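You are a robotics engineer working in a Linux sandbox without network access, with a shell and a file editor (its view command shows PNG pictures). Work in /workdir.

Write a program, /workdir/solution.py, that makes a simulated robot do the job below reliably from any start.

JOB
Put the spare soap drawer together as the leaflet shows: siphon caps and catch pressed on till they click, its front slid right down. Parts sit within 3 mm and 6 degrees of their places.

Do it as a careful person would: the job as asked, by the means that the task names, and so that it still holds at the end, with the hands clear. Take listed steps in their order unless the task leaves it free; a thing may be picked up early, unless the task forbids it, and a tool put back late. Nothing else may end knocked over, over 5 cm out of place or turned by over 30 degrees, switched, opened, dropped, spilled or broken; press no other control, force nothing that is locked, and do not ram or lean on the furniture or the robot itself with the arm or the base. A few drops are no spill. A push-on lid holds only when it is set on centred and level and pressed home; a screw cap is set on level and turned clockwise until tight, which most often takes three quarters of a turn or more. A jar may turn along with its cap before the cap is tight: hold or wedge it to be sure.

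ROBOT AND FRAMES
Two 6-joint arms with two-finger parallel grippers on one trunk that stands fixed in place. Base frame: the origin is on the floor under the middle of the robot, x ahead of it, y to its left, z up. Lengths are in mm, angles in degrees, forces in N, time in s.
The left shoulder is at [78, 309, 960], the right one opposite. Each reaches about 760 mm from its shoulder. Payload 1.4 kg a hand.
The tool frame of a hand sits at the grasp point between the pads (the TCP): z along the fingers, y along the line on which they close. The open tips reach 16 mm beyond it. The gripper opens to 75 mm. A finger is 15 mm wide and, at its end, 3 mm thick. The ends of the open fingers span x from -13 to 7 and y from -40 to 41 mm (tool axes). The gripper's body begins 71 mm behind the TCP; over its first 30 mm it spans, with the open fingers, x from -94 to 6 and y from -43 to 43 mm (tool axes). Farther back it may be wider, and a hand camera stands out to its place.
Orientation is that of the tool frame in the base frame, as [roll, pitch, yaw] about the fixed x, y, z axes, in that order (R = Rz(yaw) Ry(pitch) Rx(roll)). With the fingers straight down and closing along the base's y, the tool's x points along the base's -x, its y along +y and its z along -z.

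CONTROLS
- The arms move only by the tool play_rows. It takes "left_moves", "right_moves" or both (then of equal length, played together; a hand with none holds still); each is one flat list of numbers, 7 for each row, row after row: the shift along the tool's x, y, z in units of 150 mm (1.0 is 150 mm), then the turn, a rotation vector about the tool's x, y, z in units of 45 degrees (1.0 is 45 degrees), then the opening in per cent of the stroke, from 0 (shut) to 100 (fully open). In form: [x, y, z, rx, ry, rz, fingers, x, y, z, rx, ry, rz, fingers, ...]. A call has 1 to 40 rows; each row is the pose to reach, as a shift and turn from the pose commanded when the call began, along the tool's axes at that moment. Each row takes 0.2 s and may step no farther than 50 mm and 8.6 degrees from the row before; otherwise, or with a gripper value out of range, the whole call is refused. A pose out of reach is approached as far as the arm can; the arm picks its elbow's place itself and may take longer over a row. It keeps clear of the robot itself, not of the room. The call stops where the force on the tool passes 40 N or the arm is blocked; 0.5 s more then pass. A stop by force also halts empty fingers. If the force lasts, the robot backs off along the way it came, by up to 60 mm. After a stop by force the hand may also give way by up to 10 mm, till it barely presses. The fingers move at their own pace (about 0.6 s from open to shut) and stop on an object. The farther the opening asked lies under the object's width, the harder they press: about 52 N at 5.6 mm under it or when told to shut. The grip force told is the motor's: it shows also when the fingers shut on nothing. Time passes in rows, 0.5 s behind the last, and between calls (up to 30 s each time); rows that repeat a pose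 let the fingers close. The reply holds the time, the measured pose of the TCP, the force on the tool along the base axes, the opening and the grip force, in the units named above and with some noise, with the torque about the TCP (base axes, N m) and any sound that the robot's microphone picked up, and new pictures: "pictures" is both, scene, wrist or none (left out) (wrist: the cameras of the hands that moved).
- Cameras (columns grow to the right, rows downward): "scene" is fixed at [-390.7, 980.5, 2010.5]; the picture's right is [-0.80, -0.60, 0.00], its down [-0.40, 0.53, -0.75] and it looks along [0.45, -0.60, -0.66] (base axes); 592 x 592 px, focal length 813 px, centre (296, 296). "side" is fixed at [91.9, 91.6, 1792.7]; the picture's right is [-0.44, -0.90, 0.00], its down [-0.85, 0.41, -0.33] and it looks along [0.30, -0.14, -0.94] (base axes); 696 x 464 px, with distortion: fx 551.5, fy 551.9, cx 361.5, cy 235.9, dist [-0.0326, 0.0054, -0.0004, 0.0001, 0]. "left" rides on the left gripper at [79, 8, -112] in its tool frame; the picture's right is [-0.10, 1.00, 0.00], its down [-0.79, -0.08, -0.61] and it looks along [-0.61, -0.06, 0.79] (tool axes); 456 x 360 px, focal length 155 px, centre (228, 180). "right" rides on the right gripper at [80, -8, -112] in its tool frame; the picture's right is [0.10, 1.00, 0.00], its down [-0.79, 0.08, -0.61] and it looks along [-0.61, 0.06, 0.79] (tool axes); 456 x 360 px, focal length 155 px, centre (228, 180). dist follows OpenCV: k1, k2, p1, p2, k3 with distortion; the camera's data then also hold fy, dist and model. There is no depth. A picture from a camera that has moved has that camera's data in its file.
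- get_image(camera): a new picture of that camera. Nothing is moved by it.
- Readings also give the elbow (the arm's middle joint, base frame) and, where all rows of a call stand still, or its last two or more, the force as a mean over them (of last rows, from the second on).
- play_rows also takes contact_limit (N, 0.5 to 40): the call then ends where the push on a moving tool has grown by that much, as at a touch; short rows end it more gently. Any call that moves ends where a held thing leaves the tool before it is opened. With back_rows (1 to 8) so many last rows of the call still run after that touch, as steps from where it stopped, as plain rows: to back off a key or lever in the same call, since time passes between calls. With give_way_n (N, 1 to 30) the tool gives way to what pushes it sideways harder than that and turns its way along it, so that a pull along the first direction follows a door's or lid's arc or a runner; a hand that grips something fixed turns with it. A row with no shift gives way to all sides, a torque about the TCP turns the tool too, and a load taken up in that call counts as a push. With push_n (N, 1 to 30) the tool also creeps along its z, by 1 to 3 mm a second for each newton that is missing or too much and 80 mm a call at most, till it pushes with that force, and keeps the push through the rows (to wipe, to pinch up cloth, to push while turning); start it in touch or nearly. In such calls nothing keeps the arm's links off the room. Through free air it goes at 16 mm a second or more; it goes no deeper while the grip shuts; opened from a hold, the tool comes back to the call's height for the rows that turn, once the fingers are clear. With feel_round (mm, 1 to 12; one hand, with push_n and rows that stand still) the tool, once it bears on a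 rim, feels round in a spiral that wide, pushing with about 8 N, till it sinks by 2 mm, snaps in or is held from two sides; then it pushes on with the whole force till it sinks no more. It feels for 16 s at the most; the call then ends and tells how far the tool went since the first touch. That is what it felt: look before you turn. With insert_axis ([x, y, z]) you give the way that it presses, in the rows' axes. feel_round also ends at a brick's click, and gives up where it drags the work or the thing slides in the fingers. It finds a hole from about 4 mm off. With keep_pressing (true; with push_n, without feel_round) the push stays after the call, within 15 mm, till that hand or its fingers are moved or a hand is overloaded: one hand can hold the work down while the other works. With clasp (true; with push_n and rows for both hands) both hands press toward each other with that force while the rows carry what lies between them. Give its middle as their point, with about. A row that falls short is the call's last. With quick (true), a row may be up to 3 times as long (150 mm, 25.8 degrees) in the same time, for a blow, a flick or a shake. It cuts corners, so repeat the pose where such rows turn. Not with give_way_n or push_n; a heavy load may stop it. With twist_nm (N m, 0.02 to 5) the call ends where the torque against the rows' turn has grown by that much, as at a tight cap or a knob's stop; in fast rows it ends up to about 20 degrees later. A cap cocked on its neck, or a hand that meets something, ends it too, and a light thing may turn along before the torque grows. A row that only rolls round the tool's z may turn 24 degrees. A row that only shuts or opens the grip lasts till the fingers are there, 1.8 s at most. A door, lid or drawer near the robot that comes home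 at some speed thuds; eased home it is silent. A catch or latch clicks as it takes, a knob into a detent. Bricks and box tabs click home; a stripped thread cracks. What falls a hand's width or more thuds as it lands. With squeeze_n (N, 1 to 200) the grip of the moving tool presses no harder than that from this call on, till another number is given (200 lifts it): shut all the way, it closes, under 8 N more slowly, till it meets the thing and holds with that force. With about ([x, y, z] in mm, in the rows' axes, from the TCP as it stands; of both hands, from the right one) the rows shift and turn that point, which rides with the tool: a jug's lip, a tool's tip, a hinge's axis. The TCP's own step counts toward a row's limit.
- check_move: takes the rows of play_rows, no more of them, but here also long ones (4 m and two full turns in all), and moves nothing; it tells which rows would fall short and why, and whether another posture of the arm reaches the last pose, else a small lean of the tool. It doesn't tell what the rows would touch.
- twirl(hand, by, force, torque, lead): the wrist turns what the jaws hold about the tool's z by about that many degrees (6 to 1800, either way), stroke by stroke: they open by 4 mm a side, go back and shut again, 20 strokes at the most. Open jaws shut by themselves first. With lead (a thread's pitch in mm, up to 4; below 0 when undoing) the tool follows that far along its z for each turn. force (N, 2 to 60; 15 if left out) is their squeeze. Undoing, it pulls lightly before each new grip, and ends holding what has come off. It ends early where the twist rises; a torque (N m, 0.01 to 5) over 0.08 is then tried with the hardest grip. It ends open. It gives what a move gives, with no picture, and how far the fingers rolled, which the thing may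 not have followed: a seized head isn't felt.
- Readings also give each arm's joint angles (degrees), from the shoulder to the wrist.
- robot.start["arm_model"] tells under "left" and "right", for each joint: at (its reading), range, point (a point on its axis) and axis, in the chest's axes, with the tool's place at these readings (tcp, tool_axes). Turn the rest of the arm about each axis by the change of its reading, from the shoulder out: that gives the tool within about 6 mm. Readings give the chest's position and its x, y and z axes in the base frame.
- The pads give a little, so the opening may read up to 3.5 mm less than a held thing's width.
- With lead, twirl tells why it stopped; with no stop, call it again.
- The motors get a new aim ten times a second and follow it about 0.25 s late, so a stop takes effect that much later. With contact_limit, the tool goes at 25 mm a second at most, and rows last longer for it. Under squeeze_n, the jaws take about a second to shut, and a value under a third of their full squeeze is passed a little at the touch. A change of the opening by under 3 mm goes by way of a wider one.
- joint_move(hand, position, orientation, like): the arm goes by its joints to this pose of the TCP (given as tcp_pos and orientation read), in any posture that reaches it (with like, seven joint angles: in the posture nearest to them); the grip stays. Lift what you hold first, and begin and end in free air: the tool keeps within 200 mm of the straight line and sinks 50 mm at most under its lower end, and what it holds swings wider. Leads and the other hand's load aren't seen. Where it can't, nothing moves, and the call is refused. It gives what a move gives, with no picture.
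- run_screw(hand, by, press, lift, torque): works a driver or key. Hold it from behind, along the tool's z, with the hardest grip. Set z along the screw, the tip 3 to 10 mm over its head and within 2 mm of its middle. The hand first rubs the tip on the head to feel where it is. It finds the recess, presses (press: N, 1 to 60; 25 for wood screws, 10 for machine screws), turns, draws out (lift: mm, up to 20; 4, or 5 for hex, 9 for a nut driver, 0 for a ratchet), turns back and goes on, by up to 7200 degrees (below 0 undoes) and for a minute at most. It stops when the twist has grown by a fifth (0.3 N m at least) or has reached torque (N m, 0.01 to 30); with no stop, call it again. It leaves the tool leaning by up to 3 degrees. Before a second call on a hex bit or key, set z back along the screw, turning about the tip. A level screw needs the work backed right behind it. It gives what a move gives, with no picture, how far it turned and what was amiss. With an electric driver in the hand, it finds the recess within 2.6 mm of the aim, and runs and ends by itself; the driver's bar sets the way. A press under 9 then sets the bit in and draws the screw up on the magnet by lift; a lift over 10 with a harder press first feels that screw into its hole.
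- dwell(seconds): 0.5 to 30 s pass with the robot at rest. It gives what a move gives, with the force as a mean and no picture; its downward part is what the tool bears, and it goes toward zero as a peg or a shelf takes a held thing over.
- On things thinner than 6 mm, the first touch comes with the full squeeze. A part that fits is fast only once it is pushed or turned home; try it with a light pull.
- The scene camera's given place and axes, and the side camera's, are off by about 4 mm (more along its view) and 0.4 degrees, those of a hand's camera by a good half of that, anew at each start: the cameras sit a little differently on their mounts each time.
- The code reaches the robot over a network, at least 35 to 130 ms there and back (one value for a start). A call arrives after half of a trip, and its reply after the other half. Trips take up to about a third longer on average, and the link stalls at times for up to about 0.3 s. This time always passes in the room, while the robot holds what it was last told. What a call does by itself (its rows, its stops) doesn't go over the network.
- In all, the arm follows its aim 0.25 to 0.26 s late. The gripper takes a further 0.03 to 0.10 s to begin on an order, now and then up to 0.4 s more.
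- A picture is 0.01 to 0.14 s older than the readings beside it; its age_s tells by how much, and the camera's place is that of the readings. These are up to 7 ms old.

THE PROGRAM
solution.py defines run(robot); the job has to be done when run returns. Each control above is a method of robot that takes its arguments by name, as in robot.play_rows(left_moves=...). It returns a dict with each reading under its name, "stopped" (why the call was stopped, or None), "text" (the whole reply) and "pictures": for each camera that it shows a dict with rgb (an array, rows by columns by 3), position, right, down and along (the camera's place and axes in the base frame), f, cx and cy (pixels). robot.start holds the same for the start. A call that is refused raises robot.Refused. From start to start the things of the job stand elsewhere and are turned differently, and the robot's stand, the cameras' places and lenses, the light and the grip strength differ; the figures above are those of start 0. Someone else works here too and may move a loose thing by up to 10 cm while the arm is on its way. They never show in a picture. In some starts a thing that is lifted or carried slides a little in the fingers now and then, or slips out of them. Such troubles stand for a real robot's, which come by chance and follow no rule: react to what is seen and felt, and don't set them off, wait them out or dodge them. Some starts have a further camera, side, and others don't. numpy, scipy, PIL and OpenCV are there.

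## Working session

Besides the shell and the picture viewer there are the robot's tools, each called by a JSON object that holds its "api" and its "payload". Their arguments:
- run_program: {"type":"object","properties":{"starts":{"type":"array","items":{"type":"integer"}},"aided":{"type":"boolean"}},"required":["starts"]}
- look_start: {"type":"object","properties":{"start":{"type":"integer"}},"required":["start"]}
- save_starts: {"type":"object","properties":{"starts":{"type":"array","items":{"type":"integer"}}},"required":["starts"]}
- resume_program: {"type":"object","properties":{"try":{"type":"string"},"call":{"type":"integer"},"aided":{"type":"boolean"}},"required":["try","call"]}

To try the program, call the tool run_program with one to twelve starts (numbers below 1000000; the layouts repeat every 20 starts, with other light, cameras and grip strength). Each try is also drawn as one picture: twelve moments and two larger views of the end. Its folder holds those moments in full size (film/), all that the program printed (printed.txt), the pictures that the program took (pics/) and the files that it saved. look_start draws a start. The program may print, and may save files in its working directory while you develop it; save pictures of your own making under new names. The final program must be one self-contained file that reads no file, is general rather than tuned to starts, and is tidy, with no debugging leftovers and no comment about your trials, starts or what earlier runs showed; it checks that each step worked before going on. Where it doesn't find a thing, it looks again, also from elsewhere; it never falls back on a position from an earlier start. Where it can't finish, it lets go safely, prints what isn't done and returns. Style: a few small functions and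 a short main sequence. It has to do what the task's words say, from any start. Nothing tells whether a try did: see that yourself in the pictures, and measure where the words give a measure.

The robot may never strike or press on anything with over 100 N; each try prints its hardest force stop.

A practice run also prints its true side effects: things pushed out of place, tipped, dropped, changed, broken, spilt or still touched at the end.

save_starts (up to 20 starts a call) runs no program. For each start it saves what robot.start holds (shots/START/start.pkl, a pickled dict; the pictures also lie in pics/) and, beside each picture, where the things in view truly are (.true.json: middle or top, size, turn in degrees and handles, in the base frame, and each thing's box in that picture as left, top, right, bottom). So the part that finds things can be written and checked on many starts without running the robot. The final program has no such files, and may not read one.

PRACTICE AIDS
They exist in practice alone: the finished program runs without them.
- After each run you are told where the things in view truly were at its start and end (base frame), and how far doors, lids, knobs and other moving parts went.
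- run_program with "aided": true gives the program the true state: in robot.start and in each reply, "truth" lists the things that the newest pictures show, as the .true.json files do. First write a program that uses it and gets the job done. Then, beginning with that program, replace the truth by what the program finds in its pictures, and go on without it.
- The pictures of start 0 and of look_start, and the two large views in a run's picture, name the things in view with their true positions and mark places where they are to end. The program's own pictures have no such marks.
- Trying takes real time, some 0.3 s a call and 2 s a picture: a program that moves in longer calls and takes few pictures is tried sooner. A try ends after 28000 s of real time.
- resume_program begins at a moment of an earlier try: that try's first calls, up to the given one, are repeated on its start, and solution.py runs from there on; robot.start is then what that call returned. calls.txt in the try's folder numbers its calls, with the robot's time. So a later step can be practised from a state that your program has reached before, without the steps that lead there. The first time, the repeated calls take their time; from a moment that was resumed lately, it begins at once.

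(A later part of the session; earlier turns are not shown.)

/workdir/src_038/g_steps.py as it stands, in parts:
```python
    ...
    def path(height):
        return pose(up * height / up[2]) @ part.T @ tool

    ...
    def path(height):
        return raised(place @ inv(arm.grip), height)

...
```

View /workdir/v/ends.png

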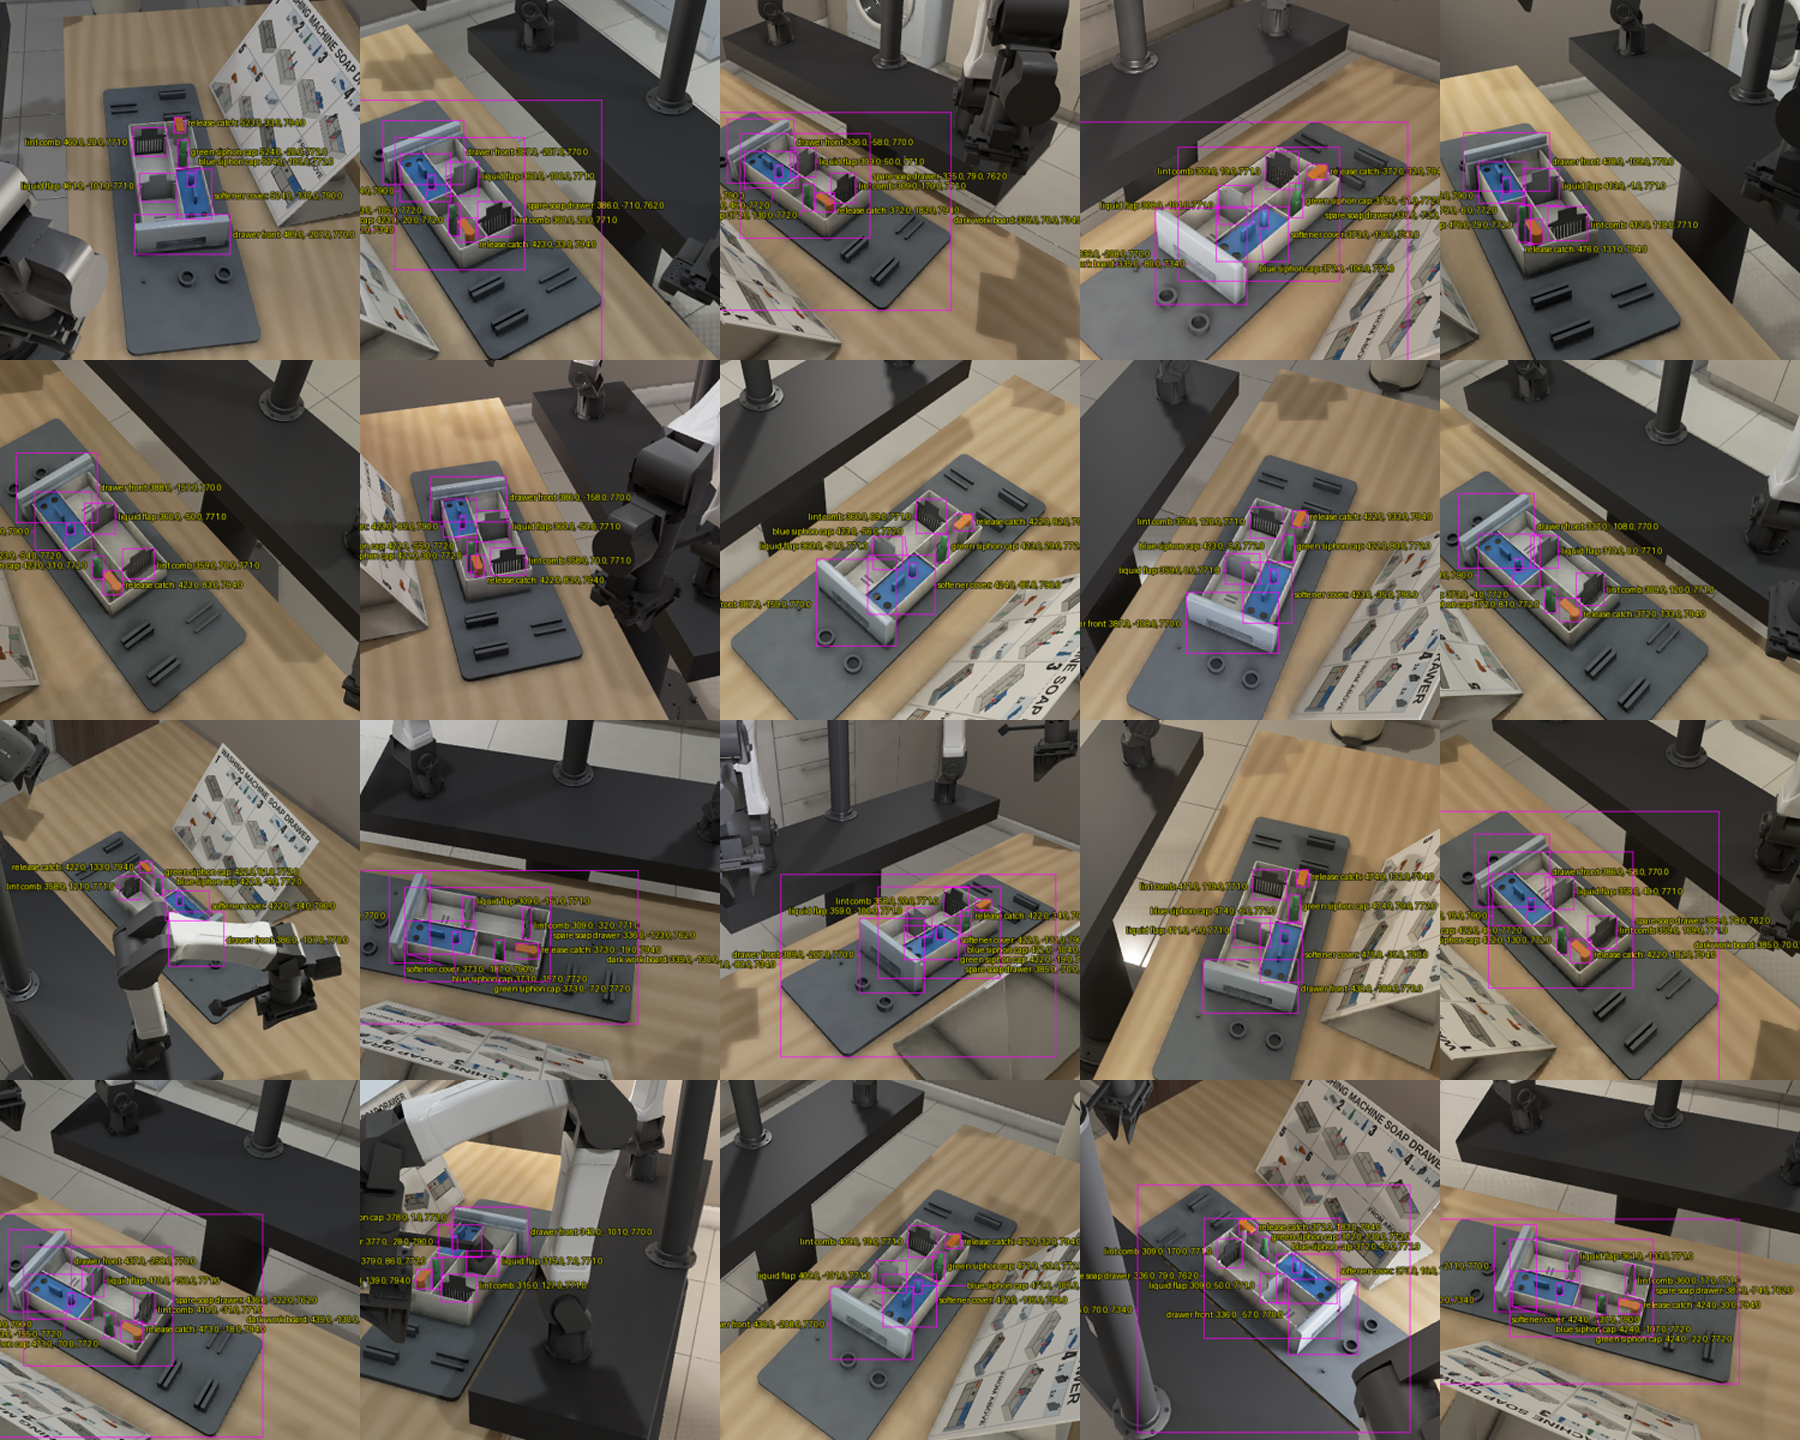

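View /workdir/runs/039_start8011/film.png

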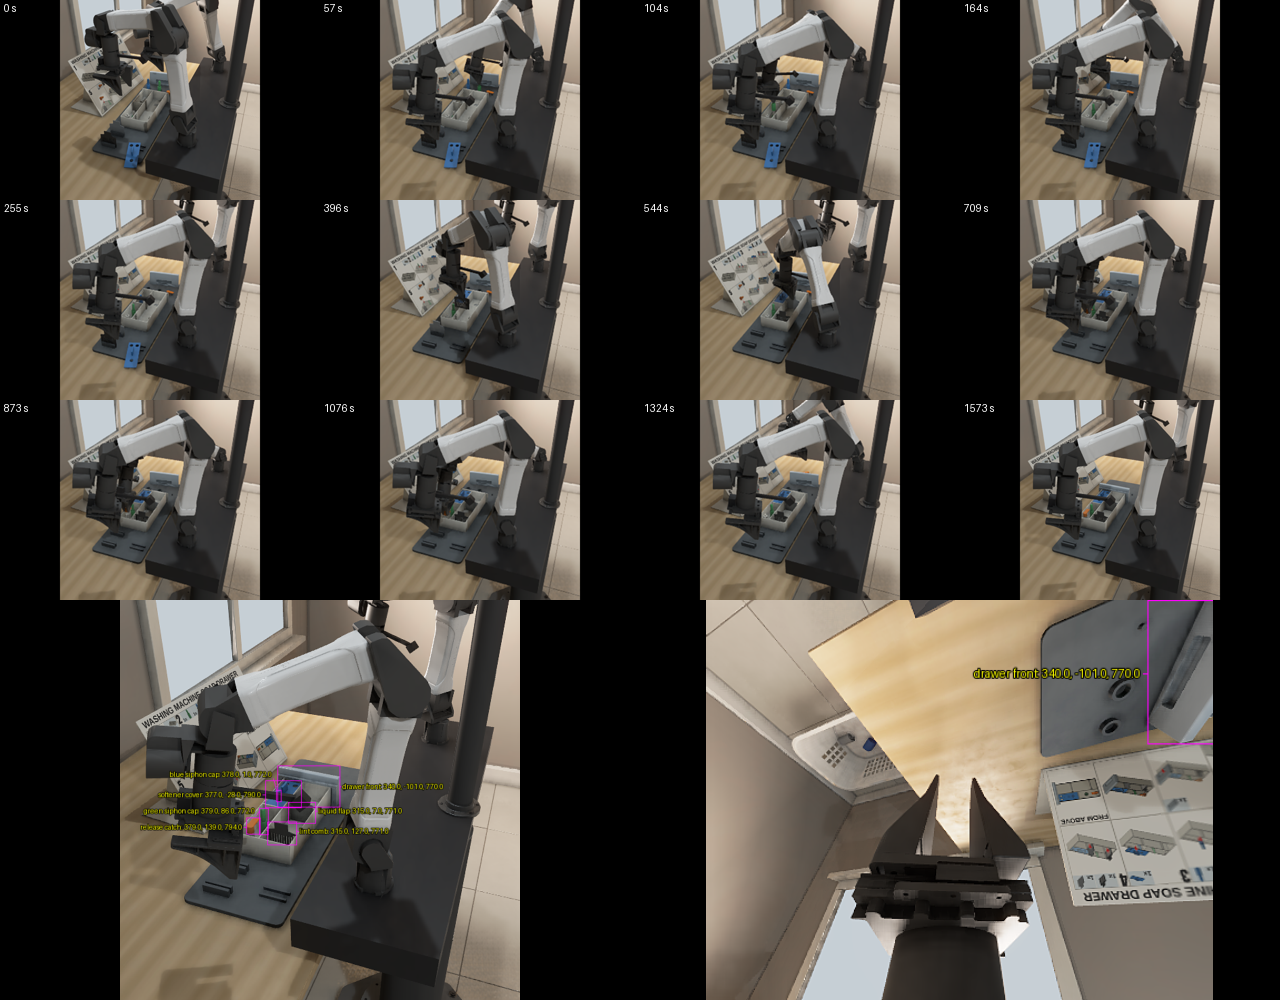

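```bash
cd /workdir; python - <<'E'
import glob,cv2,numpy as np,os,json
T={int(l.split()[0]):float(l.split()[1]) for l in open('runs/039_start8011/calls.txt') if l[0].isdigit()}
F=sorted(glob.glob('runs/039_start8011/pics/*_[lr]*.png'),key=lambda f:int(os.path.basename(f).split('_')[0]))
F=[(f,T.get(int(os.path.basename(f).split('_')[0]),0)) for f in F];F=[x for x in F if 620<x[1]<1340]
ims=[]
for f,t in F:
    im=np.ascontiguousarray(cv2.imread(f)[::-1,::-1][100:280,138:318]);im=cv2.resize(im,(270,270),interpolation=cv2.INTER_CUBIC);cv2.putText(im,f'{t:.0f}s '+os.path.basename(f)[:-4],(3,16),0,.55,(0,255,255),2);ims.append(im)
while len(ims)%7: ims.append(ims[0]*0)
cv2.imwrite('v/s8011.png',np.vstack([np.hstack(ims[i:i+7]) for i in range(0,len(ims),7)]))
E
```

```text
(no output)
```

View /workdir/v/s8011.png

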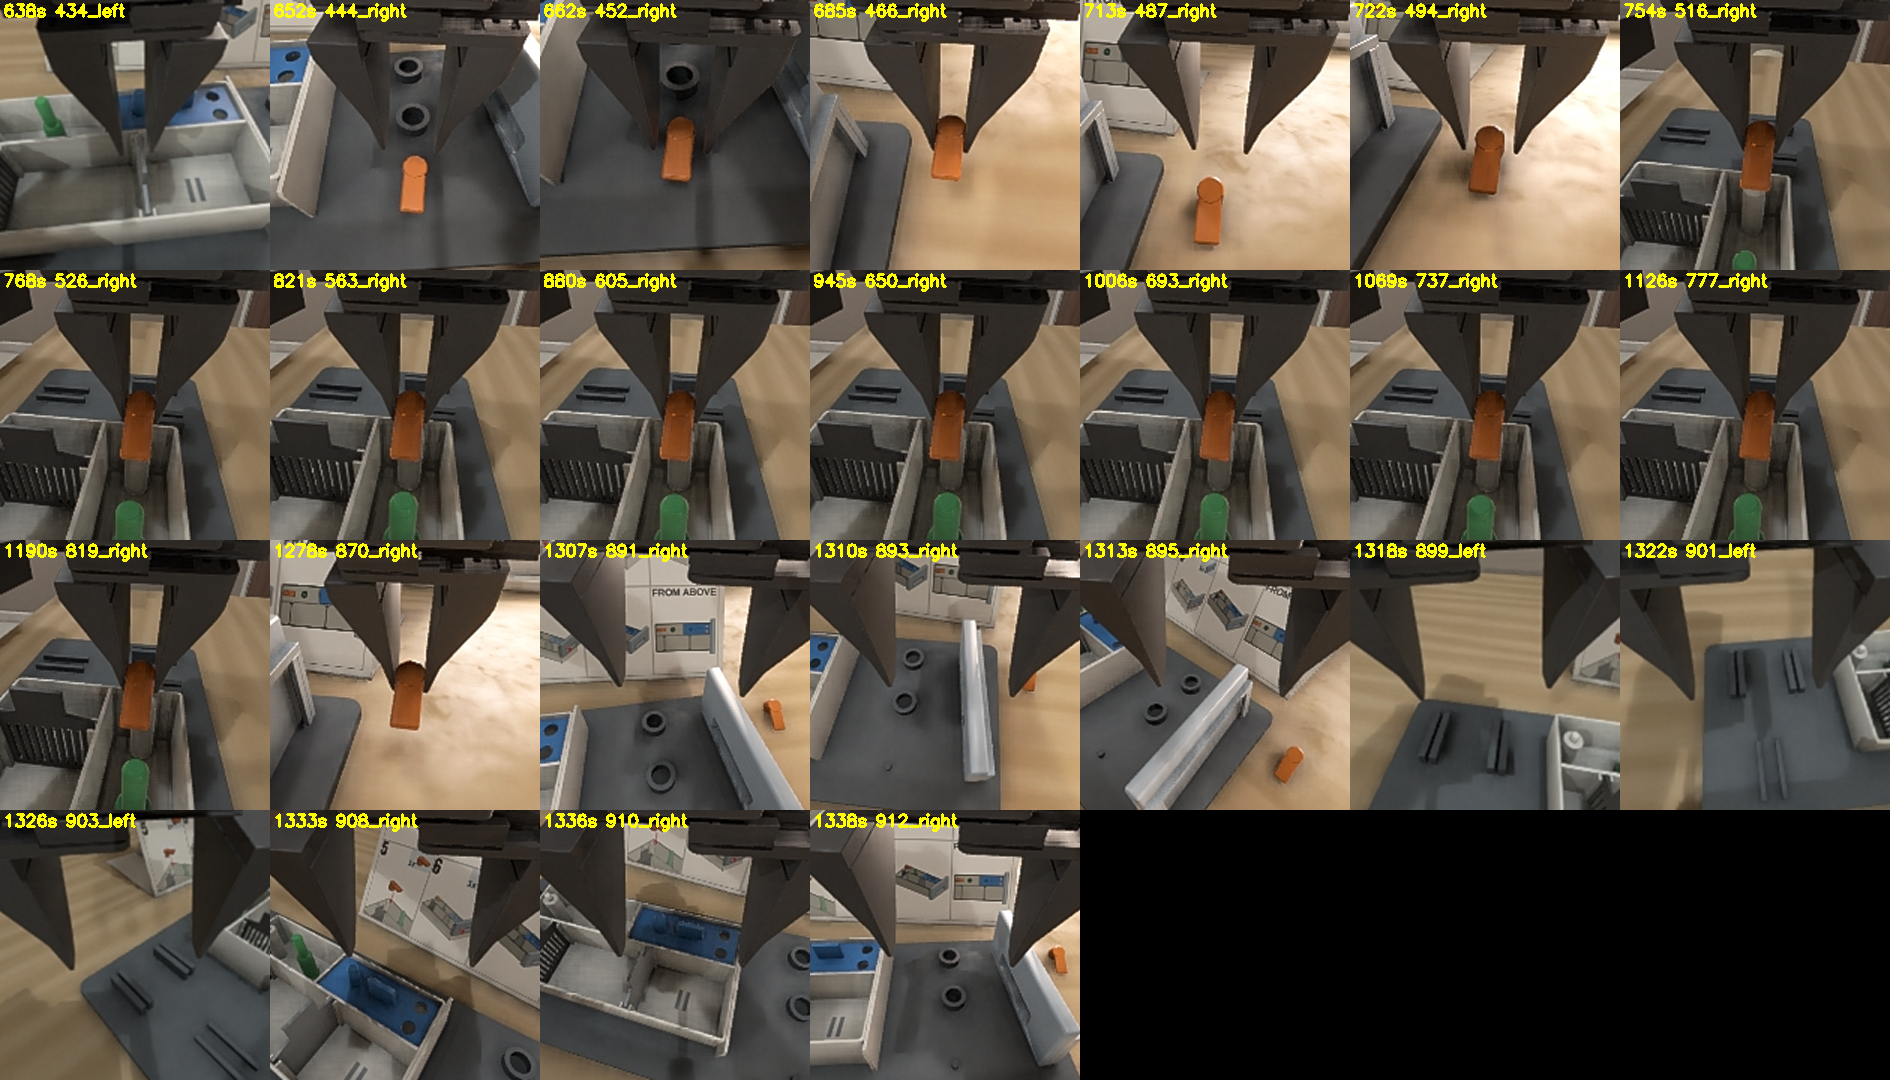

